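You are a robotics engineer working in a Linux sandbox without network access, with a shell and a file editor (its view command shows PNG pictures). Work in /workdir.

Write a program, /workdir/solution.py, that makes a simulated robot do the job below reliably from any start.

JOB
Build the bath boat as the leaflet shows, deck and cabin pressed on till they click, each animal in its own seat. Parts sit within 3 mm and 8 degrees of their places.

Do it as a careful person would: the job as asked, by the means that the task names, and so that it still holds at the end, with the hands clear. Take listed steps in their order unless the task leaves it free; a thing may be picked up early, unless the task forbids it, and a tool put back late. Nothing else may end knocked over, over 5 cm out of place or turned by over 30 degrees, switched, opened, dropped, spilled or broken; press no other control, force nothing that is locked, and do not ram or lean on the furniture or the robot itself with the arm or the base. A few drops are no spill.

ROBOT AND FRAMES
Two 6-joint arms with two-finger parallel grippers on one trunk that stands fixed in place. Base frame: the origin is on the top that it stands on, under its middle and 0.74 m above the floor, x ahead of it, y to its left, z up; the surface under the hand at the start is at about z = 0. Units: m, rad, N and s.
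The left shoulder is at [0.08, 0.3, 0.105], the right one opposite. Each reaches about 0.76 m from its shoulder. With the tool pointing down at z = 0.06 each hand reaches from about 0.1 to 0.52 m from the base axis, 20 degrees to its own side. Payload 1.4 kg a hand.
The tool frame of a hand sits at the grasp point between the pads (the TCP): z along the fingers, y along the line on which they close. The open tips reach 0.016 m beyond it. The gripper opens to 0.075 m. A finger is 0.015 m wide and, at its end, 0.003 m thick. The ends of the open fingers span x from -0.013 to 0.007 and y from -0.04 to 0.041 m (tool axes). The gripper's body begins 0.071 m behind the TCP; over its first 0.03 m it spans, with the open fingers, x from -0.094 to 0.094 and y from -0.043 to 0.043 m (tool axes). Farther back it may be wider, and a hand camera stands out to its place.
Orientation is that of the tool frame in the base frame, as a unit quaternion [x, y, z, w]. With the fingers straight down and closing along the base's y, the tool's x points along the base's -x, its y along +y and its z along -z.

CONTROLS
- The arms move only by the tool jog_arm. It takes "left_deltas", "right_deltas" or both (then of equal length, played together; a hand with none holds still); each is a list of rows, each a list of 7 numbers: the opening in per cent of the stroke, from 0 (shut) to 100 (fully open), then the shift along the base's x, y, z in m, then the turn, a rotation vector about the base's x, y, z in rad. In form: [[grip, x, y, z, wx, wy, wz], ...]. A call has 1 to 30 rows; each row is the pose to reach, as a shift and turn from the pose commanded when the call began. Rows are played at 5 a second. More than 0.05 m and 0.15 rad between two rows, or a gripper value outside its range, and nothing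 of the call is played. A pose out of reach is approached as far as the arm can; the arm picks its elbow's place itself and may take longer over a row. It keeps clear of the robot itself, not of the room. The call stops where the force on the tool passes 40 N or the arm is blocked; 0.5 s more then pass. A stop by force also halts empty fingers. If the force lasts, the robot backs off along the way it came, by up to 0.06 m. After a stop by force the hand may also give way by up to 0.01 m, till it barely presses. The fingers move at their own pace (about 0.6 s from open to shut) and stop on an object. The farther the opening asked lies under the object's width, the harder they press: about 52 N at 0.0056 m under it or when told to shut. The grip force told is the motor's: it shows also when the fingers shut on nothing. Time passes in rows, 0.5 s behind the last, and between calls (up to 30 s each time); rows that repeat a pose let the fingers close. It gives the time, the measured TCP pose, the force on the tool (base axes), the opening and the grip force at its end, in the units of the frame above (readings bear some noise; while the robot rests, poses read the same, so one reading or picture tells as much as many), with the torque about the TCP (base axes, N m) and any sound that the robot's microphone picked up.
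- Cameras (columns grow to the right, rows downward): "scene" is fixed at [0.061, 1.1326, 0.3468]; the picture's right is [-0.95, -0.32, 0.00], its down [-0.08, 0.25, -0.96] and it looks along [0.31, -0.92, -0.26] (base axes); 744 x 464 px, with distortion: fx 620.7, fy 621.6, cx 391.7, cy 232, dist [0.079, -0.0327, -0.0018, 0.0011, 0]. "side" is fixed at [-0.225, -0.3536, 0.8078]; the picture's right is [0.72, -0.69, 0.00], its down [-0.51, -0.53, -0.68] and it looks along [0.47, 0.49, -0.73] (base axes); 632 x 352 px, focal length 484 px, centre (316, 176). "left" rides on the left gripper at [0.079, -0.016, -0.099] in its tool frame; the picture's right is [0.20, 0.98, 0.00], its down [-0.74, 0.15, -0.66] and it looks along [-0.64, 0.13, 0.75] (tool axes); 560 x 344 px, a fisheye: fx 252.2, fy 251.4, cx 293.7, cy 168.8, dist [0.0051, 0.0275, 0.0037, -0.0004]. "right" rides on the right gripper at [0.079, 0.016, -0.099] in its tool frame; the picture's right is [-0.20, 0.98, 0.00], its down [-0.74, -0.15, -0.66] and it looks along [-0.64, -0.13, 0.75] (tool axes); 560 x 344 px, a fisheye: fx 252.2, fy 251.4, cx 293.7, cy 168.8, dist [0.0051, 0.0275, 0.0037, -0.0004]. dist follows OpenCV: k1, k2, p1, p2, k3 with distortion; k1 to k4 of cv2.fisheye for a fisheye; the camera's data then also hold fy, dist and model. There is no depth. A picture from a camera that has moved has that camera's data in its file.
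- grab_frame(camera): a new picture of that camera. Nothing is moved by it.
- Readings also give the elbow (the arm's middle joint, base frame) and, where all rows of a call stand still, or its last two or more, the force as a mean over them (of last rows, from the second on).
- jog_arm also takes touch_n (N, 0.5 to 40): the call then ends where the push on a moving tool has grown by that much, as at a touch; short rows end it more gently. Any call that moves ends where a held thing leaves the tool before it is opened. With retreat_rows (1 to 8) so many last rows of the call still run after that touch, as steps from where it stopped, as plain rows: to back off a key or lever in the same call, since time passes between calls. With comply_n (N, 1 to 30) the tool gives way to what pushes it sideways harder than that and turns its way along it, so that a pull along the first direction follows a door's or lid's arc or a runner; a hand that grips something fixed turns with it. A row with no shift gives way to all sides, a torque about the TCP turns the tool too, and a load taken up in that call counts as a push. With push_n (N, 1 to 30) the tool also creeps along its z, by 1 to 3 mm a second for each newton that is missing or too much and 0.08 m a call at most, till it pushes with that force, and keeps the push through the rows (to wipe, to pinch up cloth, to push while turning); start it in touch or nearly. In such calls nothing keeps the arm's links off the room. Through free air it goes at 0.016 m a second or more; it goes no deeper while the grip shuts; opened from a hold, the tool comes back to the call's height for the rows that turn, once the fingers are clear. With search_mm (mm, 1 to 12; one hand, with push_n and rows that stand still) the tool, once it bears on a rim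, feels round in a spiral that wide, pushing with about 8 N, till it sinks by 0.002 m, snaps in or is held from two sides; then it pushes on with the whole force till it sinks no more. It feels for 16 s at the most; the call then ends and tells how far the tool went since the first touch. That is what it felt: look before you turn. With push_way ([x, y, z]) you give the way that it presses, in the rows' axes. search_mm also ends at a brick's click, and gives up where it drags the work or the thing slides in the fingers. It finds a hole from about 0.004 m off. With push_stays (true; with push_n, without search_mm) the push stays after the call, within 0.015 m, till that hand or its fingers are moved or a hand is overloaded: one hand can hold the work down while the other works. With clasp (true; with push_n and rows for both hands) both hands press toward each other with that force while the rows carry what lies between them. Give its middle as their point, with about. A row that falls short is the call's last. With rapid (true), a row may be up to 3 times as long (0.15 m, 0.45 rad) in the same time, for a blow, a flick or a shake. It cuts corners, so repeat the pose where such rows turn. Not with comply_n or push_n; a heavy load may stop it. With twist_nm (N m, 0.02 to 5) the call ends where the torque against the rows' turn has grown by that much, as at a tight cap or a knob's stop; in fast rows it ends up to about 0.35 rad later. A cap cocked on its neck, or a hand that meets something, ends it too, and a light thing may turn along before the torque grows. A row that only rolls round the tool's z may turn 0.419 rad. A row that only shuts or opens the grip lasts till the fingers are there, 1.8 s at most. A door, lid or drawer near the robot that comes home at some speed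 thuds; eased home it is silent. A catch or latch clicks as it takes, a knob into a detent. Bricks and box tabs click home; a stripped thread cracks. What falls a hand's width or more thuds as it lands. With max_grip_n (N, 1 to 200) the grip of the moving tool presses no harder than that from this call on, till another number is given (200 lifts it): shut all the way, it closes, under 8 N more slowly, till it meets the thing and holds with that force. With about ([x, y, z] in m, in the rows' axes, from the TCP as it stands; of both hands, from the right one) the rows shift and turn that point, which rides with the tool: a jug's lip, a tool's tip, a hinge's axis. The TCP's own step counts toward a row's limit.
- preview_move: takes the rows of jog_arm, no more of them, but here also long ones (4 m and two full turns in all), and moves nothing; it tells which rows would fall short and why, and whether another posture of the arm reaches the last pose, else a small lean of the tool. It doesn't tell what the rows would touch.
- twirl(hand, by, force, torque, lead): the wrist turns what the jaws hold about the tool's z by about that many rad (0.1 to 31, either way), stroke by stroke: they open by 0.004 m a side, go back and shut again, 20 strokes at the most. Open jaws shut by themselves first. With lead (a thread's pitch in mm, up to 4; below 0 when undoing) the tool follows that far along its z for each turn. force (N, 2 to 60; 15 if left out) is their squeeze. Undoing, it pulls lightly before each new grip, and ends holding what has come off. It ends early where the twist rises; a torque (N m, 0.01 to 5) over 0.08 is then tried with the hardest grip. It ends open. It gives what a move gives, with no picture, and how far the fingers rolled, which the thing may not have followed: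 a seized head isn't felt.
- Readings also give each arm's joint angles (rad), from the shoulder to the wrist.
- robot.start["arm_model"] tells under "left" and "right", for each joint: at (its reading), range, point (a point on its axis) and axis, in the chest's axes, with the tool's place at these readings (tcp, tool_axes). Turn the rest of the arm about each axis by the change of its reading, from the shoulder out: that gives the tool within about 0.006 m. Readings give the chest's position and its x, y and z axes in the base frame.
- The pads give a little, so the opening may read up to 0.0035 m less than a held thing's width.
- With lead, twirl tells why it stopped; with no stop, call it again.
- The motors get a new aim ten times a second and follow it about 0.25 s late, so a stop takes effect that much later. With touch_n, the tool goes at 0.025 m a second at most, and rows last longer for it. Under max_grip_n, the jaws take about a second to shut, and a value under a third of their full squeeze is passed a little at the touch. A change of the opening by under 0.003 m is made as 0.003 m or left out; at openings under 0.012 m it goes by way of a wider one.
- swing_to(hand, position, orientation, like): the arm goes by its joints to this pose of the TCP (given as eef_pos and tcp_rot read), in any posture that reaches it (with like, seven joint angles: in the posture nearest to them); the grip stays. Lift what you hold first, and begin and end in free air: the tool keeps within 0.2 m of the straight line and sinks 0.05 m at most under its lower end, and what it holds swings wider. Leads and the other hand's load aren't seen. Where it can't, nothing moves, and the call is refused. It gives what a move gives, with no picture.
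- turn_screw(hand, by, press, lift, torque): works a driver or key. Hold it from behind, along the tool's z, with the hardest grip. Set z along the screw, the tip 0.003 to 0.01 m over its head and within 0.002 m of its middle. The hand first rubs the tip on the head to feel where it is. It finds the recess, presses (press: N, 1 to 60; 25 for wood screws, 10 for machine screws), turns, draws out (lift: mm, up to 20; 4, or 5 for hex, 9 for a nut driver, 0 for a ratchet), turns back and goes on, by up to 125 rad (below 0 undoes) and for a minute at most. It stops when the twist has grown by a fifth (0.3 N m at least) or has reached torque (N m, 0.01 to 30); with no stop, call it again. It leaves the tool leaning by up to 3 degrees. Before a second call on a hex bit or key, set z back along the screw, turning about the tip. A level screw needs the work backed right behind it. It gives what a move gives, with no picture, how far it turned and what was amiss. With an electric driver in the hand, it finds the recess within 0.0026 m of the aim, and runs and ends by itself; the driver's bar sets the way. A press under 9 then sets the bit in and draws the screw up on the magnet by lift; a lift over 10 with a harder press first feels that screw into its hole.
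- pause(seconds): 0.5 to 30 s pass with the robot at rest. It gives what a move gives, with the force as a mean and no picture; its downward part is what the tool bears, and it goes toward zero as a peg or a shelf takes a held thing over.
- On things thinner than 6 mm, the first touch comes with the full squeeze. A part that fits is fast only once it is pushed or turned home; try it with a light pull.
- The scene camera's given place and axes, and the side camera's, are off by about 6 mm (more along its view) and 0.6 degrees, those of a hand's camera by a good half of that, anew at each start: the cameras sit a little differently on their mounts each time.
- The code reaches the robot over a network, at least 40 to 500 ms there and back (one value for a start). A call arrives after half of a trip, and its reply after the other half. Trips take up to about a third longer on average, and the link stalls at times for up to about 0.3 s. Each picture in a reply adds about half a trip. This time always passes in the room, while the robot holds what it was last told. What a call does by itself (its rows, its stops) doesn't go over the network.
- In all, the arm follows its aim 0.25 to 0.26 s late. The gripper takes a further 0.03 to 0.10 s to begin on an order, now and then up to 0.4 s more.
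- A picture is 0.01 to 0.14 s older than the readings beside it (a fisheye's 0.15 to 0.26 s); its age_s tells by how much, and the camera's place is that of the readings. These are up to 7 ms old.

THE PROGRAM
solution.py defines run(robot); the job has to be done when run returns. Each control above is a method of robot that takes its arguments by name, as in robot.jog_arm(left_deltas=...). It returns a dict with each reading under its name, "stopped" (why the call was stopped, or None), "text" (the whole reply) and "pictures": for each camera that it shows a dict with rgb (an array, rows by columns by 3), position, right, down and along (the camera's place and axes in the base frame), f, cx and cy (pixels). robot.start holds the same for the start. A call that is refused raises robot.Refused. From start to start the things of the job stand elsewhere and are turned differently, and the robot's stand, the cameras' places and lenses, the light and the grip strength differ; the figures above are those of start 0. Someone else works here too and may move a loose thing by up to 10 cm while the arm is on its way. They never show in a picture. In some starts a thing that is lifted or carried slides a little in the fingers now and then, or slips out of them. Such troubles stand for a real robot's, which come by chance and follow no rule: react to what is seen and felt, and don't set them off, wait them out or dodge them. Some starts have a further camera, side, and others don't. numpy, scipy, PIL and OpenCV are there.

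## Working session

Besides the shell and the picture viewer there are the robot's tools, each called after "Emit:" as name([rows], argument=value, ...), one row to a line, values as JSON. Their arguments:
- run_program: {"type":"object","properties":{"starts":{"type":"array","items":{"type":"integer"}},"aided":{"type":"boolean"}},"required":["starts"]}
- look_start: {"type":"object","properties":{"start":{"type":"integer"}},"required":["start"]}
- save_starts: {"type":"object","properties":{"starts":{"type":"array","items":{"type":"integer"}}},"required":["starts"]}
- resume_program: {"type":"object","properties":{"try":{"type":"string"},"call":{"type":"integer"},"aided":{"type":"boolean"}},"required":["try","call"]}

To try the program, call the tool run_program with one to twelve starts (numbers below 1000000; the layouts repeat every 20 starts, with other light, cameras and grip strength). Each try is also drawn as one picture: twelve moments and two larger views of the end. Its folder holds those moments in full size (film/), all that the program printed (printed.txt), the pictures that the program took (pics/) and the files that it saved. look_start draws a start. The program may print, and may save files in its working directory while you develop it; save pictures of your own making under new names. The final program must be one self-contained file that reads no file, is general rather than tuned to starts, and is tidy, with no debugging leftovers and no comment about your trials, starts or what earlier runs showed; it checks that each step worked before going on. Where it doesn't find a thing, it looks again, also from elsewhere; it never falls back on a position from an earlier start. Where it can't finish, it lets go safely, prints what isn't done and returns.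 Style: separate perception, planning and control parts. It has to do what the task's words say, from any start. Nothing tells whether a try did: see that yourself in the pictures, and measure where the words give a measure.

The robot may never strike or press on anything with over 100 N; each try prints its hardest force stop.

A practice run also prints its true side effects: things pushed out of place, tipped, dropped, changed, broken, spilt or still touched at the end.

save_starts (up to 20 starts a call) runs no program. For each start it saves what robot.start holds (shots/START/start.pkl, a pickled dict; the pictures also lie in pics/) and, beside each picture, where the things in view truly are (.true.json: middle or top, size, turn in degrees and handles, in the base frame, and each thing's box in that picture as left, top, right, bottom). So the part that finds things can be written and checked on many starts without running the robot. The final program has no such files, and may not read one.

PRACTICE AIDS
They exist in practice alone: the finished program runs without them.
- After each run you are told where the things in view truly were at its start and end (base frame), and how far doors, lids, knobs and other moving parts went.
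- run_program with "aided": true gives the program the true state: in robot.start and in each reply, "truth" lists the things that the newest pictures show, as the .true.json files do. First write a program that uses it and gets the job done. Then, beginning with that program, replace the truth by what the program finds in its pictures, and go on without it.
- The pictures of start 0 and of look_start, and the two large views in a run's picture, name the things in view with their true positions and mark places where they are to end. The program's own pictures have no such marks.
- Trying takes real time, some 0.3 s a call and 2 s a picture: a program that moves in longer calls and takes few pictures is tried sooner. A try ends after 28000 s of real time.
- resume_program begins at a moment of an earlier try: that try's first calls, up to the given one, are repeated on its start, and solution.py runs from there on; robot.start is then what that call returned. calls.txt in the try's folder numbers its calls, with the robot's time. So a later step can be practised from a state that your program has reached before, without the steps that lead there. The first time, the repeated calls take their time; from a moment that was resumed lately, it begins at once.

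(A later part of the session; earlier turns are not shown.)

```bash
cd /workdir && ls -la . src dev runs | head -100 && wc -l src/* dev/*.py
```

```text
.:
total 44
drwxr-xr-x  8 agent agent 4096 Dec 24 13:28 .
drwxr-xr-x 22 root  root  4096 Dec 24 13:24 ..
drwxr-xr-x  3 agent agent 4096 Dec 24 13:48 dev
drwxr-xr-x  2 agent agent 4096 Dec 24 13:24 pics
drwxr-xr-x  8 agent agent 4096 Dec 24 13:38 runs
drwxr-xr-x 22 agent agent 4096 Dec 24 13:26 shots
-rw-r--r--  1 agent agent 7651 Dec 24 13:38 solution.py
drwxr-xr-x  2 agent agent 4096 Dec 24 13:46 src
drwxr-xr-x  3 agent agent 4096 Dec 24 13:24 start0

dev:
total 274716
drwxr-xr-x 3 agent agent      4096 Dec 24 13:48 .
drwxr-xr-x 8 agent agent      4096 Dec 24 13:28 ..
-rw-r--r-- 1 agent agent      4103 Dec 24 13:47 ba.py
-rw-r--r-- 1 agent agent      3323 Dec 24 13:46 ba_init.py
-rw-r--r-- 1 agent agent      3242 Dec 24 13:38 collect.py
-rw-r--r-- 1 agent agent      1332 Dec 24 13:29 common.py
-rw-r--r-- 1 agent agent      1130 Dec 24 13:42 crops.py
-rw-r--r-- 1 agent agent      7361 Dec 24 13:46 finger.pkl
-rw-r--r-- 1 agent agent      2699 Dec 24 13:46 fitfinger.py
-rw-r--r-- 1 agent agent      4115 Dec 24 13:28 kin0.py
-rw-r--r-- 1 agent agent       258 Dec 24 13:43 load.py
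-rw-r--r-- 1 agent agent       996 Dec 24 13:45 pal0.py
-rw-r--r-- 1 agent agent     10131 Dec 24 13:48 par.pkl
-rw-r--r-- 1 agent agent      8511 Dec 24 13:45 shapes.py
drwxr-xr-x 2 agent agent      4096 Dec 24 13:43 v
-rw-r--r-- 1 agent agent 140567535 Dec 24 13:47 views.pkl
-rw-r--r-- 1 agent agent 140646223 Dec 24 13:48 views2.pkl

runs:
total 32
drwxr-xr-x 8 agent agent 4096 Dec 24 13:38 .
drwxr-xr-x 8 agent agent 4096 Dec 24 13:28 ..
drwxr-xr-x 4 agent agent 4096 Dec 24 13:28 002_start0
drwxr-xr-x 4 agent agent 4096 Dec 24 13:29 003_start13
drwxr-xr-x 4 agent agent 4096 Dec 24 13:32 004_start13
drwxr-xr-x 4 agent agent 4096 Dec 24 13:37 005_start13
drwxr-xr-x 4 agent agent 4096 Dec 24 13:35 005_start19
drwxr-xr-x 4 agent agent 4096 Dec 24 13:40 006_start8

src:
total 36
drwxr-xr-x 2 agent agent 4096 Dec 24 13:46 .
drwxr-xr-x 8 agent agent 4096 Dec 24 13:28 ..
-rw-r--r-- 1 agent agent  178 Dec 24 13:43 00_header.py
-rw-r--r-- 1 agent agent 2188 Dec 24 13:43 10_maths.py
-rw-r--r-- 1 agent agent 6856 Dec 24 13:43 20_mesh.py
-rw-r--r-- 1 agent agent 9302 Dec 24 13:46 30_view.py
    9 src/00_header.py
   88 src/10_maths.py
  148 src/20_mesh.py
  171 src/30_view.py
   57 dev/ba.py
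   41 dev/ba_init.py
   66 dev/collect.py
   28 dev/common.py
   19 dev/crops.py
   40 dev/fitfinger.py
   79 dev/kin0.py
    5 dev/load.py
   12 dev/pal0.py
  108 dev/shapes.py
  871 total
```

```bash
cd /workdir && cat src/00_header.py src/10_maths.py src/20_mesh.py src/30_view.py
```

```text
import itertools
import math

import cv2
import numpy as np
from scipy import ndimage
from scipy.spatial import ConvexHull, cKDTree
from scipy.spatial.transform import Rotation

# ======================================================================================
# Poses
# ======================================================================================

MM = 0.001
UP = np.array([0.0, 0.0, 1.0])
DOWN = np.diag([-1.0, 1.0, -1.0])


def rot_x(a):
    c, s = math.cos(a), math.sin(a)
    return np.array([[1, 0, 0], [0, c, -s], [0, s, c]])


def rot_y(a):
    c, s = math.cos(a), math.sin(a)
    return np.array([[c, 0, s], [0, 1, 0], [-s, 0, c]])


def rot_z(a):
    c, s = math.cos(a), math.sin(a)
    return np.array([[c, -s, 0], [s, c, 0], [0, 0, 1]])


def rot_exp(vector):
    return cv2.Rodrigues(np.array(vector, float))[0]


def rot_log(matrix):
    return Rotation.from_matrix(matrix).as_rotvec()


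def pose(rotation=None, position=(0, 0, 0)):
    result = np.eye(4)
    if rotation is not None:
        result[:3, :3] = rotation
    result[:3, 3] = position
    return result


def shift(x=0.0, y=0.0, z=0.0):
    return pose(None, (x, y, z))


def invert(frame):
    return pose(frame[:3, :3].T, -frame[:3, :3].T @ frame[:3, 3])


def carry(frame, points):
    """Points given in `frame`, expressed in the frame's parent."""
    return np.asarray(points) @ frame[:3, :3].T + frame[:3, 3]


def nudge(frame, step):
    """Shift and turn a frame about its own origin, along its parent's axes."""
    return pose(rot_exp(step[3:]) @ frame[:3, :3], frame[:3, 3] + step[:3])


def difference(to, start):
    """The step for which nudge(start, step) is `to`."""
    return np.r_[to[:3, 3] - start[:3, 3], rot_log(to[:3, :3] @ start[:3, :3].T)]


def norm(vectors):
    return np.linalg.norm(vectors, axis=-1)


def unit(vectors):
    vectors = np.asarray(vectors, float)
    return vectors / (norm(vectors)[..., None] + 1e-15)


def wrap(angle):
    return (angle + np.pi) % (2 * np.pi) - np.pi


def heading(frame):
    return math.atan2(frame[1, 0], frame[0, 0])


def turn_onto(a, b):
    """The smallest rotation that takes direction a to direction b."""
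    axis = np.cross(a, b)
    if norm(axis) < 1e-9:
        axis = np.cross(a, np.eye(3)[np.argmin(np.abs(a))])
    return rot_exp(unit(axis) * math.acos(np.clip(unit(a) @ unit(b), -1, 1)))


# ======================================================================================
# Perception: meshes
# ======================================================================================

(TABLE, RED, WHITE, YELLOW, LEMON, OCHRE, BROWN, ORANGE, GREEN, BLUE, PURPLE, BLACK, STEEL,
 GLASS) = range(14)


def loft(rings, paint, tube=False):
    """A solid skinned over a stack of outlines (mm); a tube joins its last to its first."""
    rings = np.array(rings, float)
    if tube:
        rings = np.concatenate([rings, rings[:1]])
    else:
        ends = rings[[0, -1]].mean(1, keepdims=True) * np.ones_like(rings[:2])
        rings = np.concatenate([ends[:1], rings, ends[1:]])
    index = np.arange(rings[..., 0].size).reshape(rings.shape[:2])
    a, b = index[:-1], np.roll(index[:-1], -1, 1)
    c, d = np.roll(index[1:], -1, 1), index[1:]
    faces = np.stack([np.stack([a, b, c], -1), np.stack([a, c, d], -1)], 2).reshape(-1, 3)
    return rings.reshape(-1, 3), faces, np.repeat(np.broadcast_to(paint, a.shape).ravel(), 2)


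def at_height(outline, z):
    return np.c_[outline, np.full(len(outline), z)]


def rectangle(x0, x1, y0, y1):
    return np.array([(x0, y0), (x1, y0), (x1, y1), (x0, y1)], float)


def centred(length, width, x=0.0):
    return rectangle(x - length / 2, x + length / 2, -width / 2, width / 2)


def prism(outline, z0, z1, paint):
    return loft([at_height(outline, z0), at_height(outline, z1)], paint)


def hollow(outer, inner, z0, z1, paint):
    return loft([at_height(outer, z0), at_height(outer, z1), at_height(inner, z1),
                 at_height(inner, z0)], paint, tube=True)


def lathe(profile, paint, at=(0, 0, 0), sides=20, tube=False):
    """A solid of revolution from (radius, height) pairs."""
    angles = np.arange(sides) * 2 * np.pi / sides
    circle = np.c_[np.cos(angles), np.sin(angles)]
    return loft([at_height(circle * r, z) + at for r, z in profile], paint, tube)


def ball(centre, radii, paint, sides=16):
    angles = np.linspace(0, np.pi, sides // 2 + 1)[1:-1]
    corners, faces, paints = lathe(np.c_[np.sin(angles), -np.cos(angles)], paint, sides=sides)
    corners[:sides, 2], corners[-sides:, 2] = -1, 1
    return corners * radii + centre, faces, paints


def placed(solid, rotation, position=(0, 0, 0)):
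    return solid[0] @ rotation.T + position, solid[1], solid[2]


def rod(start, end, radii, paint, sides=8):
    way = np.subtract(end, start)
    solid = lathe([(radii[0], 0), (radii[1], norm(way))], paint, sides=sides)
    return placed(solid, turn_onto(UP, way), start)


def mirrored(half):
    """The whole of an outline of which the port half is given from stern to bow."""
    half = np.array(half, float)
    return np.concatenate([half * [1, -1], half[::-1]])


class Mesh:
    """A painted triangle mesh, with points along every edge that can show in a picture."""

    def __init__(self, solids, spacing=2.0):
        corners, faces, paints, count = [], [], [], 0
        for points, triangles, paint in solids:
            _, first, same = np.unique(points.round(4) + 0.0, axis=0, return_index=True,
                                       return_inverse=True)
            triangles = first[same.ravel()][triangles]
            real = np.all(triangles != np.roll(triangles, 1, 1), 1)
            triangles = triangles[real]
            if np.linalg.det(points[triangles] - points.mean(0)).sum() < 0:
                triangles = triangles[:, ::-1]
            corners.append(points * MM)
            faces.append(triangles + count)
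            paints.append(paint[real])
            count += len(points)
        self.corners, self.faces = np.concatenate(corners), np.concatenate(faces)
        self.paints = np.concatenate(paints)
        a, b, c = self.corners[self.faces].transpose(1, 0, 2)
        across = np.cross(b - a, c - a)
        self.normals, self.areas = unit(across), norm(across) / 2
        self.levels = np.sum(self.normals * a, 1)
        self.low, self.high = self.corners.min(0), self.corners.max(0)
        self.middle = (self.low + self.high) / 2
        self.radius = norm(self.corners - self.middle).max()
        self._sample_edges(spacing * MM)

    def _sample_edges(self, spacing):
        ends = np.sort(np.stack([self.faces, np.roll(self.faces, -1, 1)], -1).reshape(-1, 2), 1)
        order = np.lexsort(ends.T)
        ends, sides = ends[order][::2], (order // 3).reshape(-1, 2)
        bend = np.sum(self.normals[sides[:, 0]] * self.normals[sides[:, 1]], 1)
        border = self.paints[sides[:, 0]] != self.paints[sides[:, 1]]
        way = self.corners[ends[:, 1]] - self.corners[ends[:, 0]]
        counts = np.where((bend < 0.9998) | border, np.ceil(norm(way) / spacing), 0).astype(int)
        edge = np.repeat(np.arange(len(ends)), counts)
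        share = (np.arange(len(edge)) - (np.cumsum(counts) - counts)[edge] + 0.5) / counts[edge]
        self.edge_ends, self.edge_share = ends[edge], share
        self.edge_points = self.corners[ends[edge, 0]] + way[edge] * share[:, None]
        self.edge_ways = way[edge] / counts[edge, None]
        self.edge_faces = sides[edge]
        self.edge_sharp = ((bend < 0.6) | border)[edge]

    def outline_samples(self, eye):
        """Indices of the edge points that are a crease or an outline as seen from `eye`."""
        front = (self.normals @ eye > self.levels)[self.edge_faces]
        return np.flatnonzero((front[:, 0] != front[:, 1]) | (front[:, 0] & self.edge_sharp))

    def cast(self, eye, rays):
        """Distance and paint of the first face that each unit ray from `eye` meets."""
        depth, paint = np.full(len(rays), np.inf), np.full(len(rays), TABLE)
        offset = self.middle - eye
        reach = offset @ offset - self.radius ** 2
        near = np.flatnonzero(rays @ offset > math.sqrt(reach) if reach > 0 else depth > 0)
        front = np.flatnonzero(self.normals @ eye > self.levels + 1e-9)
        if len(near) == 0 or len(front) == 0:
            return depth, paint
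        corners = self.corners[self.faces[front]] - eye
        walls = unit(np.cross(np.roll(corners, -1, 1), corners)).astype(np.float32)
        walls = np.ascontiguousarray(walls.transpose(1, 2, 0))
        for begin in range(0, len(near), 512):
            chunk = near[begin:begin + 512]
            some = rays[chunk].astype(np.float32)
            inside = np.minimum(np.minimum(some @ walls[0], some @ walls[1]), some @ walls[2])
            ray, face = np.divmod(np.flatnonzero(inside > -1e-7), len(front))
            ray, face = chunk[ray], front[face]
            far = ((self.levels[face] - self.normals[face] @ eye)
                   / np.minimum(np.sum(self.normals[face] * rays[ray], 1), -1e-9))
            order = np.argsort(-far)
            depth[ray[order]], paint[ray[order]] = far[order], self.paints[face[order]]
        return depth, paint


# ======================================================================================
# Perception: pictures, colours and edges
# ======================================================================================


def colour_features(colour):
    """Two chromaticities and the log brightness of colours given relative to the table's."""
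    total = colour.sum(-1) + 0.06
    return np.stack([(colour[..., 0] - colour[..., 1]) / total,
                     (colour[..., 2] - colour[..., 1]) / total, np.log(total / 3)], -1)


def colour_misfit(features, paint):
    """Squared Mahalanobis distance of colour features from a paint."""
    gap = features - PAINT_MEAN[paint]
    return np.einsum("...i,...ij,...j->...", gap, PAINT_SHARPNESS[paint], gap)


class View:
    """One picture with its lens and the pose that its camera is believed to have had."""

    def __init__(self, picture):
        self.rgb = np.asarray(picture["rgb"], np.float32)
        self.height, self.width = self.rgb.shape[:2]
        self.fisheye = picture.get("model") == "fisheye"
        self.focal = np.array([picture["f"], picture.get("fy", picture["f"])], float)
        self.centre = np.array([picture["cx"], picture["cy"]], float) - PIXEL_CENTRE
        self.bend = np.array(picture.get("dist", np.zeros(5)), float)
        axes = np.array([picture["right"], picture["down"], picture["along"]], float).T
        self.pose = pose(Rotation.from_matrix(axes).as_matrix(), picture["position"])
        self.colour = self.rgb / 128

    def project(self, points):
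        """Pixels of points given in the camera's frame."""
        k = self.bend
        if self.fisheye:
            off_axis = norm(points[..., :2]) + 1e-12
            angle = np.arctan2(off_axis, points[..., 2])
            a2 = angle * angle
            scale = angle * (1 + a2 * (k[0] + a2 * (k[1] + a2 * (k[2] + a2 * k[3])))) / off_axis
            return points[..., :2] * scale[..., None] * self.focal + self.centre
        depth = np.maximum(points[..., 2], 0.8 * norm(points[..., :2]) + 1e-9)
        x, y = points[..., 0] / depth, points[..., 1] / depth
        r2 = x * x + y * y
        scale = 1 + r2 * (k[0] + r2 * (k[1] + r2 * k[4]))
        flat = np.stack([x * scale + 2 * k[2] * x * y + k[3] * (r2 + 2 * x * x),
                         y * scale + 2 * k[3] * x * y + k[2] * (r2 + 2 * y * y)], -1)
        return flat * self.focal + self.centre

    def rays(self, pixels):
        """Unit rays through pixels, in the camera's frame."""
        flat = (np.asarray(pixels, float) - self.centre) / self.focal
        for _ in range(6):
            if self.fisheye:
                angle = norm(flat)[..., None]
                rays = np.concatenate([flat * np.sinc(angle / np.pi), np.cos(angle)], -1)
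            else:
                rays = unit(np.concatenate([flat, np.ones_like(flat[..., :1])], -1))
            flat = flat + 0.85 * (pixels - self.project(rays)) / self.focal
        return rays

    def shows(self, pixels, border=2):
        inside = np.all((pixels > border) & (pixels < [self.width - 1 - border,
                                                       self.height - 1 - border]), -1)
        return inside & (norm(pixels - self.centre) < (LENS_CIRCLE if self.fisheye else 1e4))

    def pixels(self, points):
        return self.project(carry(invert(self.pose), points))

    def sample(self, pixels, image=None):
        image = self.colour if image is None else image
        grid = pixels.reshape(-1, pixels.shape[-2], 2).astype(np.float32)
        values = cv2.remap(image, grid, None, cv2.INTER_LINEAR, borderMode=cv2.BORDER_REPLICATE)
        return values.reshape(pixels.shape[:-1] + image.shape[2:])


def cast_scene(bodies, eye, rays):
    """Distance, paint and index of the first of the (mesh, pose) bodies along each ray."""
    depth, paint = np.full(len(rays), np.inf), np.full(len(rays), TABLE)
    owner = np.full(len(rays), -1)
    for index, (mesh, frame) in enumerate(bodies):
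        far, met = mesh.cast((eye - frame[:3, 3]) @ frame[:3, :3], rays @ frame[:3, :3])
        nearer = far < depth
        depth[nearer], paint[nearer], owner[nearer] = far[nearer], met[nearer], index
    return depth, paint, owner


class Edges:
    """The edges that one body should show in a view, and the likely matches of each."""

    def __init__(self, view, bodies, index, reach, most=500):
        mesh, frame = bodies[index]
        self.view = view
        in_camera = invert(view.pose) @ frame
        chosen = mesh.outline_samples(invert(in_camera)[:3, 3])
        points = carry(in_camera, mesh.edge_points[chosen])
        pixels = view.project(points)
        along = view.project(points + mesh.edge_ways[chosen] @ in_camera[:3, :3].T) - pixels
        keep = np.flatnonzero(view.shows(pixels, 4) & (norm(along) > 0.3))
        thinning = max(len(keep) / most, 1)
        keep = keep[np.arange(0, len(keep) - 0.5, thinning).astype(int)]
        chosen, points, pixels, along = chosen[keep], points[keep], pixels[keep], along[keep]
        across = unit(along) @ [[0, 1], [-1, 0]]
        keep, paints = self._visible(bodies, index, points, pixels, across)
        self.chosen, self.pixels, self.across = chosen[keep], pixels[keep], across[keep]
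        self.points, self.paints = mesh.edge_points[self.chosen], paints[keep]
        self.weights = np.minimum(norm(along[keep]) * thinning, 6) / 4
        self._match(reach)

    def _visible(self, bodies, index, points, pixels, across):
        beside = pixels[:, None] + across[:, None] * np.array([-0.7, 0.7, -2.5, 2.5])[:, None]
        rays = self.view.rays(beside.reshape(-1, 2)) @ self.view.pose[:3, :3].T
        depth, paint, owner = (a.reshape(-1, 4)
                               for a in cast_scene(bodies, self.view.pose[:3, 3], rays))
        distance = norm(points)[:, None]
        behind, slack = depth - distance, 0.012 * distance + 0.5 * MM
        own = (owner == index) & (np.abs(behind) < 3 * slack)
        covered = (behind < -slack) & ((owner != index) | (behind < -3 * slack))
        flush = (paint[:, 0] == paint[:, 1]) & np.all(behind[:, :2] < -0.3 * slack, 1)
        keep = own[:, :2].any(1) & ~covered[:, :2].any(1) & ~flush
        keep &= ~np.any(covered[:, 2:] & (owner[:, 2:] != index), 1)
        return keep, paint[:, :2]

    def _match(self, reach):
        """Up to three candidate offsets across each edge, with their plausibility."""
        count = len(self.points)
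        self.offsets, self.scores = np.zeros((count, 3)), np.zeros((count, 3))
        if count == 0:
            return
        steps = np.arange(-2 * math.ceil(reach) - 4, 2 * math.ceil(reach) + 5) / 2
        along = self.across @ [[0, 1], [-1, 0]]
        line = self.pixels[:, None] + self.across[:, None] * steps[:, None]
        profile = sum(self.view.sample(line + along[:, None] * k) for k in (-1.2, 0, 1.2)) / 3
        slope = norm(ndimage.correlate1d(profile, [-0.25, -0.5, -0.5, 0, 0.5, 0.5, 0.25], 1))
        below, peak, above = slope[:, 3:-5], slope[:, 4:-4], slope[:, 5:-3]
        row, at = np.nonzero((peak > below) & (peak >= above) & (peak > 0.025))
        below, peak, above = below[row, at], peak[row, at], above[row, at]
        offset = steps[at + 4] + 0.25 * (above - below) / (2 * peak - below - above)
        seen = colour_features(np.stack([profile[row, at], profile[row, at + 8]], 1))
        paints = self.paints[row]
        likeness = 1 / (1 + colour_misfit(seen, paints) / 25)
        likeness = np.where(paints == TABLE, np.maximum(likeness, 0.5), likeness).prod(1)
        expected = (PAINT_MEAN[paints[:, 1]] - PAINT_MEAN[paints[:, 0]]) * [1, 1, 0.1]
        change = (seen[:, 1] - seen[:, 0]) * [1, 1, 0.1]
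        agreement = np.sum(change * expected, 1) / (np.sum(expected ** 2, 1) + 1e-9)
        agreement = np.where(paints[:, 0] == paints[:, 1], 0.6, np.clip(1.6 * agreement, 0, 1))
        agreement = np.where(np.any(paints == STEEL, 1), np.maximum(agreement, 0.5), agreement)
        score, offsets = np.zeros((2, count, len(steps)))
        score[row, at] = agreement ** 2 * likeness * peak ** 2 / (peak ** 2 + 0.08 ** 2)
        offsets[row, at] = offset
        best = np.argsort(-score * np.exp(-0.5 * (np.roll(steps, -4) / reach) ** 2), 1)[:, :3]
        self.offsets = np.take_along_axis(offsets, best, 1)
        self.scores = np.take_along_axis(score, best, 1)

    def pull(self, in_camera, spread):
        """Residuals (px), their weights, and their gradients by each point in the camera."""
        points = carry(in_camera, self.points)
        probes = self.view.project(points[:, None] + np.r_[np.zeros((1, 3)), np.eye(3) * 1e-6])
        moved = np.sum((probes - self.pixels[:, None]) * self.across[:, None], 2)
        gaps = self.offsets - moved[:, :1]
        belief = self.scores * np.exp(-0.5 * (gaps / spread) ** 2)
        total = belief.sum(1)
        residuals = np.sum(belief * gaps, 1) / (total + 1e-12)
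        weights = self.weights * total / (total + 0.08) * np.sqrt(self.scores.max(1))
        return residuals, weights, (moved[:, 1:] - moved[:, :1]) * 1e6, points

    def support(self, in_camera):
        """The share of the expected edges that the picture bears out."""
        return self.pull(in_camera, 0.8)[1].sum() / (self.weights.sum() + 1e-9)
```

```bash
cd /workdir && cat dev/load.py dev/pal0.py dev/shapes.py dev/kin0.py
```

```text
import pickle,json,glob,time,os,sys
def _load(*files):
    for f in files: exec(compile(open('/workdir/'+f).read(),f,'exec'),globals())
_load('src/00_header.py','src/10_maths.py','src/20_mesh.py')
np.set_printoptions(precision=4,suppress=True,linewidth=170)
PIXEL_CENTRE=0.0;LENS_CIRCLE=292
_pal=np.array([(112,130,146),(140,35,30),(165,163,157),(140,112,22),(160,142,35),(135,95,28),(95,45,28),(160,62,25),(55,115,55),(30,60,115),(80,45,115),(45,45,46),(105,108,112),(120,135,142)],float)
PAINT_MEAN=colour_features(_pal/_pal[0])
_sd=np.array([(.02,.02,.3),(.09,.04,.4),(.025,.025,.3),(.04,.07,.4),(.04,.07,.4),(.04,.07,.4),(.08,.05,.4),(.07,.05,.4),(.07,.07,.4),(.04,.06,.4),(.06,.06,.4),(.04,.04,.4),(.03,.03,.6),(.04,.04,.4)])
PAINT_SHARPNESS=np.array([np.diag(1/s**2) for s in _sd])
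def balance(v):
    s=cv2.blur(v.rgb,(5,5))[::4,::4];px=np.stack(np.meshgrid(np.arange(0,v.width,4),np.arange(0,v.height,4)),-1).astype(float)
    r=v.rays(px)@v.pose[:3,:3].T;ok=v.shows(px)&(r[...,2]<-.3)&(s.mean(-1)>45)
    s=s[ok];f=colour_features(s/128)[:,:2];b=f[:,1]-f[:,0];k=(b>.01)&(b<.16)&(abs(f[:,0]+f[:,1])<.06)
    s=s[k];f=f[k];m=np.median(f,0)
    for _ in range(4): k=norm(f-m)<.02;m=f[k].mean(0)
    v.white=np.median(s[k],0);v.colour=v.rgb/v.white
PAR=dict(
hull=dict(xt=-78,y0=46,y1=45.5,y2=44,y3=41,y4=35.5,y5=27,y6=17,y7=4,xb=132.5,sx=.93,sy=.82,xtb=-76,wall=2.5,floor=3,fx=0,fl=45.5,fw=19.5,ft=2.5,fz=9,ay=39,ao=46,az=20,xs=-107.5,sw=4,sc=7,sz=27,scz=36,xe=-132.5),
deck=dict(xt=-78,y0=46,y1=45.5,y2=44,y3=41,y4=35.5,y5=27,y6=17,y7=4,xb=133,z0=7,z1=10.5,ay=34,xe=-133,bx=-40,bl=54,bw=42,bz=20,px=-106,py=40,pr=3,pz=25,sx1=23,sy1=21.5,sx2=66,ro=15,ri=12,rz=16,qx=107,qr=4.5,qz=26,lip=4),
ballast=dict(l=44,w=18,h=16),
wheel=dict(r=22,y1=18,y0=15.5,hr=6,hy=36,ar=3,ay=45,pr=21.5,pt=1),
hood=dict(l=52,w=92,h=16,hx=5,hy=40,hr=3.5),
cabin=dict(l=60,w=48,h=34,t=2.7,pz=20,pr=5.5,px=17,py=11),
roof=dict(l=68,w=54,z0=7,z1=12,pl=53,pw=41,px=21,pr=4.7,pz=24,mr=2.7,mz=24),
funnel=dict(r=8.2,rb=8.7,zb=26,h=34,ri=5.3),
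mast=dict(r=8,z1=12,z2=15,pr=3,bz=63.5,br=4.5,fx=-25,fz0=44,fz1=59,fzt=50),
buoy=dict(R=10.5,r=5),
lion=dict(r=11,z1=21,r2=7,z2=26,hz=36,hr=11,mx=-1,mR=12,mr=4.7,sx=8.5,sz=33,nx=12.5,nz=34.5,ex=9.5,ey=4.5,ez=39),
fox=dict(r=11,z1=21,r2=7,z2=26,hz=35,hr=11,ex0=0,ey0=6.5,ez0=43,ex1=0,ey1=9,ez1=55,er=4,sz=33,sr=5,nx=18,nz=32,ex=9.5,ey=4.5,ez=38,bz=14),
giraffe=dict(r=11,z1=17,r2=6.5,z2=22,nr=6,hx=0,hz=52,hr=11,sx=11,sz=49,sa=6,sb=5,sc=4.5,ax=-1,ay=13,az=56,ox=0,oy=4.5,oz=68,ex=9,ey=5,ez=55),
)
STN=(0,25,48,68,88,107,122)
def half(p,xt=None): return np.array([(p['xt'] if xt is None else xt,p['y0'])]+[(x,p['y%d'%i]) for i,x in enumerate(STN)]+[(p['xb'],p['y7'])])
def inset(o,d):
    t=unit(np.roll(o,-1,0)-o);n=np.c_[-t[:,1],t[:,0]];m=np.roll(n,1,0)
    return o+d*(n+m)/(1+np.sum(n*m,1))[:,None]
SIDEWAYS=rot_x(np.pi/2)
def s_hull(p):
    top=mirrored(half(p));bot=top*[p['sx'],p['sy']];bot[[0,-1],0]=p['xtb']
    fl=bot+(top-bot)*p['floor']/40
    S=[loft([at_height(bot,0),at_height(top,40),at_height(inset(top,p['wall']),40),at_height(inset(fl,p['wall']),p['floor'])],RED),
       hollow(centred(p['fl']+2*p['ft'],p['fw']+2*p['ft'],p['fx']),centred(p['fl'],p['fw'],p['fx']),p['floor'],p['fz'],RED)]
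    xs=p['xs']
    prof=[(p['xe'],p['az']),(xs,p['az']),(p['xt']+1,p['az']),(p['xt']+1,40),(xs+p['sc'],40),(xs+p['sw'],p['scz']),(xs+p['sw'],p['sz']),(xs-p['sw'],p['sz']),(xs-p['sw'],p['scz']),(xs-p['sc'],40),(p['xe'],40)]
    for s in (1,-1): S.append(placed(slab(prof,s*p['ay'],s*p['ao'],RED),SIDEWAYS))
    return S
def slab(outline,z0,z1,paint):
    o=np.array(outline,float);n=len(o);left=list(range(n));T=[]
    def area(a,b,c): return (b[0]-a[0])*(c[1]-a[1])-(b[1]-a[1])*(c[0]-a[0])
    while len(left)>2:
        for k in range(len(left)):
            i=[left[k-2],left[k-1],left[k]];a,b,c=o[i]
            if area(a,b,c)>1e-6 and not any(min(area(a,b,o[j]),area(b,c,o[j]),area(c,a,o[j]))>=0 for j in left if j not in i):
                T.append(i);left.remove(i[1]);break
        else: raise ValueError
    T=np.array(T);a=np.arange(n);b=np.roll(a,-1)
    F=np.concatenate([T[:,::-1],T+n,np.c_[a,b,b+n],np.c_[a,b+n,a+n]])
    return np.concatenate([at_height(o,z0),at_height(o,z1)]),F,np.full(len(F),paint)
def s_deck(p):
    h=half(p);o=mirrored([(p['xt'],p['ay']),(p['xe'],p['ay']),(p['xe'],p['y0'])]+list(h[1:]))
    S=[slab(o,p['z0'],p['z1'],WHITE),prism(inset(mirrored(h),p['lip']),0,p['z0'],WHITE),prism(centred(p['bl'],p['bw'],p['bx']),p['z1'],p['bz'],WHITE),
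       lathe([(p['qr'],p['z1']),(p['qr'],p['qz'])],WHITE,(p['qx'],0,0),16)]
    for s in (1,-1): S.append(lathe([(p['pr'],p['z1']),(p['pr'],p['pz'])],WHITE,(p['px'],s*p['py'],0),12))
    for x,y in [(p['sx1'],p['sy1']),(p['sx1'],-p['sy1']),(p['sx2'],0)]:
        S.append(lathe([(p['ro'],p['z1']),(p['ro'],p['rz']),(p['ri'],p['rz']),(p['ri'],p['z1'])],WHITE,(x,y,0),24,True))
    return S
def s_ballast(p): return [prism(centred(p['l'],p['w']),0,p['h'],STEEL)]
def s_wheel(p):
    h=[(p['ar'],p['ay']),(p['ar'],p['hy']),(p['hr'],p['hy']),(p['hr'],p['y1']),(p['r'],p['y1']),(p['r'],p['y0']),(p['pr']-1,p['y0'])]
    return [placed(lathe([(r,-y) for r,y in h]+h[::-1],YELLOW,sides=28),SIDEWAYS,(0,0,22))]
def s_hood(p):
    return [prism(centred(p['l'],p['w']),0,p['h'],GREEN)]+[lathe([(p['hr'],p['h']-1),(p['hr'],p['h']+.05)],BLACK,(p['hx'],s*p['hy'],0),12) for s in (1,-1)]
def s_cabin(p):
    S=[hollow(centred(p['l'],p['w']),centred(p['l']-2*p['t'],p['w']-2*p['t']),0,p['h'],BLUE)]
    for s in (1,-1):
        for x in (-p['px'],0,p['px']): S.append(rod((x,s*(p['w']/2-1),p['pz']),(x,s*(p['w']/2+.3),p['pz']),(p['pr'],)*2,GLASS,12))
        for y in (-p['py'],p['py']): S.append(rod((s*(p['l']/2-1),y,p['pz']),(s*(p['l']/2+.3),y,p['pz']),(p['pr'],)*2,GLASS,12))
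    return S
def s_roof(p):
    return [prism(centred(p['l'],p['w']),p['z0'],p['z1'],WHITE),prism(centred(p['pl'],p['pw']),0,p['z0'],WHITE),lathe([(p['mr'],p['z1']),(p['mr'],p['mz'])],WHITE,sides=12)]+[lathe([(p['pr'],p['z1']),(p['pr'],p['pz'])],WHITE,(s*p['px'],0,0),16) for s in (1,-1)]
def s_funnel(p):
    return [lathe([(p['r'],0),(p['r'],p['zb']),(p['rb'],p['zb']),(p['rb'],p['h']),(p['ri'],p['h']),(p['ri'],0)],np.array([RED,BLACK,BLACK,BLACK,BLACK,RED])[:,None],sides=24,tube=True)]
def s_mast(p):
    return [lathe([(p['r'],0),(p['r'],p['z1']),(p['pr'],p['z2']),(p['pr'],p['bz'])],YELLOW),ball((0,0,p['bz']),p['br'],YELLOW,12),
            placed(prism([(0,p['fz0']),(0,p['fz1']),(p['fx'],p['fzt'])],-.7,.7,PURPLE),SIDEWAYS)]
def s_buoy(p):
    a=np.arange(12)*np.pi/6
    return [placed(lathe(np.c_[p['R']+p['r']*np.cos(a),5+p['r']*np.sin(a)],np.where(np.arange(24)//3%2,WHITE,ORANGE),sides=24,tube=True),rot_z(p.get('ph',0)))]
def body(p,paint): return lathe([(p['r'],0),(p['r'],p['z1']),(p['r2'],p['z2'])],paint,sides=24)
def eyes(p): return [ball((p['ex'],s*p['ey'],p['ez']),1.4,BLACK,6) for s in (1,-1)]
def s_lion(p):
    S=[body(p,OCHRE),ball((0,0,p['hz']),p['hr'],OCHRE),ball((p['sx'],0,p['sz']),(3.5,5,3.8),WHITE,10),ball((p['nx'],0,p['nz']),1.7,BLACK,6)]+eyes(p)
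    a=np.arange(8)*np.pi/4
    return S+[placed(lathe(np.c_[p['mR']+p['mr']*np.cos(a),p['mr']*np.sin(a)],BROWN,sides=16,tube=True),rot_y(np.pi/2),(p['mx'],0,p['hz']))]
def s_fox(p):
    S=[body(p,ORANGE),ball((0,0,p['hz']),p['hr'],ORANGE),rod((8,0,p['sz']),(p['nx']-1,0,p['nz']),(p['sr'],1.2),WHITE,10),ball((p['nx']-.5,0,p['nz']),1.6,BLACK,6),ball((9.3,0,p['bz']),(2,5.5,4),WHITE,10)]+eyes(p)
    return S+[rod((p['ex0'],s*p['ey0'],p['ez0']),(p['ex1'],s*p['ey1'],p['ez1']),(p['er'],.3),ORANGE) for s in (1,-1)]
def s_giraffe(p):
    S=[lathe([(p['r'],0),(p['r'],p['z1']),(p['r2'],p['z2']),(p['nr'],p['hz']-7)],LEMON,sides=24),ball((p['hx'],0,p['hz']),p['hr'],LEMON),ball((p['sx'],0,p['sz']),(p['sa'],p['sb'],p['sc']),WHITE,10)]+eyes(p)
    for s in (1,-1): S+=[ball((p['ax'],s*p['ay'],p['az']),(1.5,3.5,2),LEMON,8),rod((p['ox'],s*p['oy']*.8,p['oz']-8),(p['ox'],s*p['oy'],p['oz']),(1.3,1.3),BROWN,6),ball((p['ox'],s*p['oy'],p['oz']),2,BROWN,6)]
    return S
def solids(name,p=None): return globals()['s_'+name](PAR[name] if p is None else p)
PAR['finger']=dict(zt=19,zk=-5,zs=-44,zb=-57,xf0=0,xf1=0,xf2=0,xb0=-10,xb1=-22,xb2=-60,xb3=-80,yo0=2,yo1=7,yo2=25,yo3=25,yi0=0,yi1=0,yi2=3,yi3=4,yb0=0,yb1=0,yb2=0,ybo=.5)
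def s_finger(p,sg=1):
    R=[]
    for z,xf,xb,yi,yo,yb in [(p['zb'],p['xf2'],p['xb3'],p['yi3'],p['yo3'],p['yb2']),(p['zs'],p['xf2'],p['xb2'],p['yi2'],p['yo2'],p['yb2']),(p['zk'],p['xf1'],p['xb1'],p['yi1'],p['yo1'],p['yb1']),(p['zt'],p['xf0'],p['xb0'],p['yi0'],p['yo0'],p['yb0'])]:
        R.append([(xb,yb*sg,z),(xf,yi*sg,z),(xf,yo*sg,z),(xb,(yb+(yo-yb)*p['ybo'])*sg,z)])
    return [loft(R,BLACK)]
def s_palm(): return [prism(rectangle(-94,4,-64,64),-135,-54,BLACK)]
MOUNT={s:pose(Rotation.from_matrix(np.array([[.203*g,-.7386,-.643],[.9792,.1533*g,.133*g],[0,-.6566,.7543]])).as_matrix(),(.079,-.0164*g,-.0988)) for s,g in (('left',1),('right',-1))}
def overlay(v,bodies,idx=None,scale=3,edges=None,box=None):
    im=np.clip(255*(v.colour*np.array([112,130,146])/190.)**.8,0,255).astype(np.uint8)[:,:,::-1]
    im=cv2.resize(im,None,fx=scale,fy=scale,interpolation=cv2.INTER_CUBIC)
    for i in (range(len(bodies)) if idx is None else idx):
        e=Edges(v,bodies,i,2,most=3000);r,w,_,_=e.pull(invert(v.pose)@bodies[i][1],.8)
        for u,ww in zip(e.pixels,w/e.weights): cv2.circle(im,tuple(((u+.5)*scale*16-8).round().astype(int)),12,(0,255,0) if ww>.3 else (255,0,255),-1,cv2.LINE_AA,4)
    return im
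def shape_jac(fn,p,keys,mesh):
    out={}
    for k in keys:
        q=dict(p);q[k]+=.01
        c=np.concatenate([s[0] for s in fn(q)])*MM;d=(c-mesh.corners)/.01
        out[k]=d[mesh.edge_ends[:,0]]*(1-mesh.edge_share[:,None])+d[mesh.edge_ends[:,1]]*mesh.edge_share[:,None]
    return out
import numpy as np, time, pickle, os, sys
from scipy.spatial.transform import Rotation as Rot
np.set_printoptions(precision=4,suppress=True,linewidth=170)
def rv(v): return Rot.from_rotvec(v).as_matrix()
def rlog(R): return Rot.from_matrix(R).as_rotvec()
def Rx(a): c,s=np.cos(a),np.sin(a); return np.array([[1,0,0],[0,c,-s],[0,s,c]])
def Ry(a): c,s=np.cos(a),np.sin(a); return np.array([[c,0,s],[0,1,0],[-s,0,c]])
def Rz(a): c,s=np.cos(a),np.sin(a); return np.array([[c,-s,0],[s,c,0],[0,0,1]])
def pose(R=np.eye(3),p=(0,0,0)):
    T=np.eye(4);T[:3,:3]=R;T[:3,3]=p;return T
def inv(T): return pose(T[:3,:3].T,-T[:3,:3].T@T[:3,3])
def wrap(a): return (a+np.pi)%(2*np.pi)-np.pi
DOWN=np.diag([-1.,1,-1])
SG={'left':1,'right':-1}
LO=np.array([-2.583,-1.5359,0.035,-1.5359,0.035,-2.0595]);HI=np.array([3.019,2.0595,3.054,1.5359,3.1067,2.0595])
L1=0.264;L2=np.hypot(.245,.06);A2=np.arctan2(.06,.245)
def fk(side,q,all=False):
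    s=SG[side];R1=Rz(-s*q[0]);sh=np.array([.06,.3*s,.105])+R1@[.02,0,0]
    el=sh+R1@Ry(q[1])@[0,0,L1]
    w=el+R1@Ry(q[1]+q[2]-np.pi/2)@[.245,0,.06]
    R4=R1@Ry(q[1]+q[2]+q[3]-np.pi)
    W=w+R4@[0,0,-.074]
    R=R4@Rx(s*(q[4]-np.pi/2))@Rz(s*q[5])@DOWN
    T=pose(R,W+R@[.044,0,.1663])
    return (T,sh,el,w,W) if all else T
def ik(side,T):
    s=SG[side];R=T[:3,:3];W=T[:3,3]-R@[.044,0,.1663]
    d=W-[.06,.3*s,.105];az=np.arctan2(d[1],d[0])
    M=Rz(-az)@R@DOWN
    b=np.arcsin(-M[1,2]);a=np.arctan2(M[0,2],M[2,2]);c=np.arctan2(M[1,0],M[1,1])
    x=np.hypot(d[0],d[1])-.02+.074*np.sin(a);z=d[2]+.074*np.cos(a)
    cs=(x*x+z*z-L1*L1-L2*L2)/(2*L1*L2)
    if abs(cs)>1: return None
    e=np.arccos(cs)
    q2=np.arctan2(x,z)-np.arctan2(L2*np.sin(e),L1+L2*cs);q3=e+A2
    q=np.array([-s*az,q2,q3,wrap(a+np.pi-q2-q3),s*b+np.pi/2,s*c])
    if np.any(q<LO) or np.any(q>HI): return None
    return q
def rd(r,side): return pose(Rot.from_quat(r[side+'_tcp_rot']).as_matrix(),r[side+'_eef_pos'])
def rq(r,side): return np.delete(r[side+'_joint angles'],2)
def toolpose(side,p,tilt=0,spin=0):
    """tool down, leaned outward by tilt, spun about own axis by spin relative to the arm's plane"""
    s=SG[side];az=np.arctan2(p[1]-.3*s,p[0]-.06)
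    for _ in range(8):
        R=Rz(az)@Ry(-tilt)@Rz(spin)@DOWN
        W=np.array(p)-R@[.044,0,.1663];az=np.arctan2(W[1]-.3*s,W[0]-.06)
    return pose(R,p)
class Bot:
    def __init__(s,robot):
        s.r=robot;s.last=robot.start;s.cmd={k:rd(robot.start,k) for k in SG};s.grip={k:100 for k in SG};s.log=[]
    def T(s,side): return rd(s.last,side)
    def q(s,side): return rq(s.last,side)
    def rows(s,side,Ts,grip=None,**kw):
        if grip is not None: s.grip[side]=grip
        for i in range(0,len(Ts),30):
            C=s.cmd[side];ch=Ts[i:i+30]
            rows=[[float(s.grip[side])]+list(map(float,T[:3,3]-C[:3,3]))+list(map(float,rlog(T[:3,:3]@C[:3,:3].T))) for T in ch]
            s.last=s.r.jog_arm(**{side+'_deltas':rows},**kw);s.cmd[side]=ch[-1]
            if s.last['stopped']:
                print('STOP',s.last['stopped']);s.cmd[side]=s.T(side);break
        return s.last
    def line(s,side,T,step=.03,rstep=.12,hold=0,**kw):
        C=s.cmd[side];d=T[:3,3]-C[:3,3];w=rlog(T[:3,:3]@C[:3,:3].T)
        n=int(max(1,np.ceil(np.linalg.norm(d)/step),np.ceil(np.linalg.norm(w)/rstep)))
        return s.rows(side,[pose(rv(w*k/n)@C[:3,:3],C[:3,3]+d*k/n) for k in range(1,n+1)]+[T]*hold,**kw)
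    def joint(s,side,T,**kw):
        q0=ik(side,s.cmd[side]);q1=ik(side,T)
        if q0 is None:q0=s.q(side)
        if q1 is None: print('unreachable',T[:3,3]);return None
        n=1
        while True:
            Ts=[s.cmd[side]]+[fk(side,q0+(q1-q0)*k/n) for k in range(1,n+1)]
            if all(np.linalg.norm(a[:3,3]-b[:3,3])<.04 and np.linalg.norm(rlog(a[:3,:3]@b[:3,:3].T))<.14 for a,b in zip(Ts,Ts[1:])):break
            n+=1
        return s.rows(side,Ts[1:],**kw)
    def shot(s,cam,tag=''):
        r=s.r.grab_frame(camera=cam)
        d={k:v for k,v in r.items() if k!='text'};d['tag']=tag;d['cmd']={k:v.copy() for k,v in s.cmd.items()};s.log.append(d);return r
    def save(s,name='log.pkl'): pickle.dump(s.log,open(name,'wb'))
```

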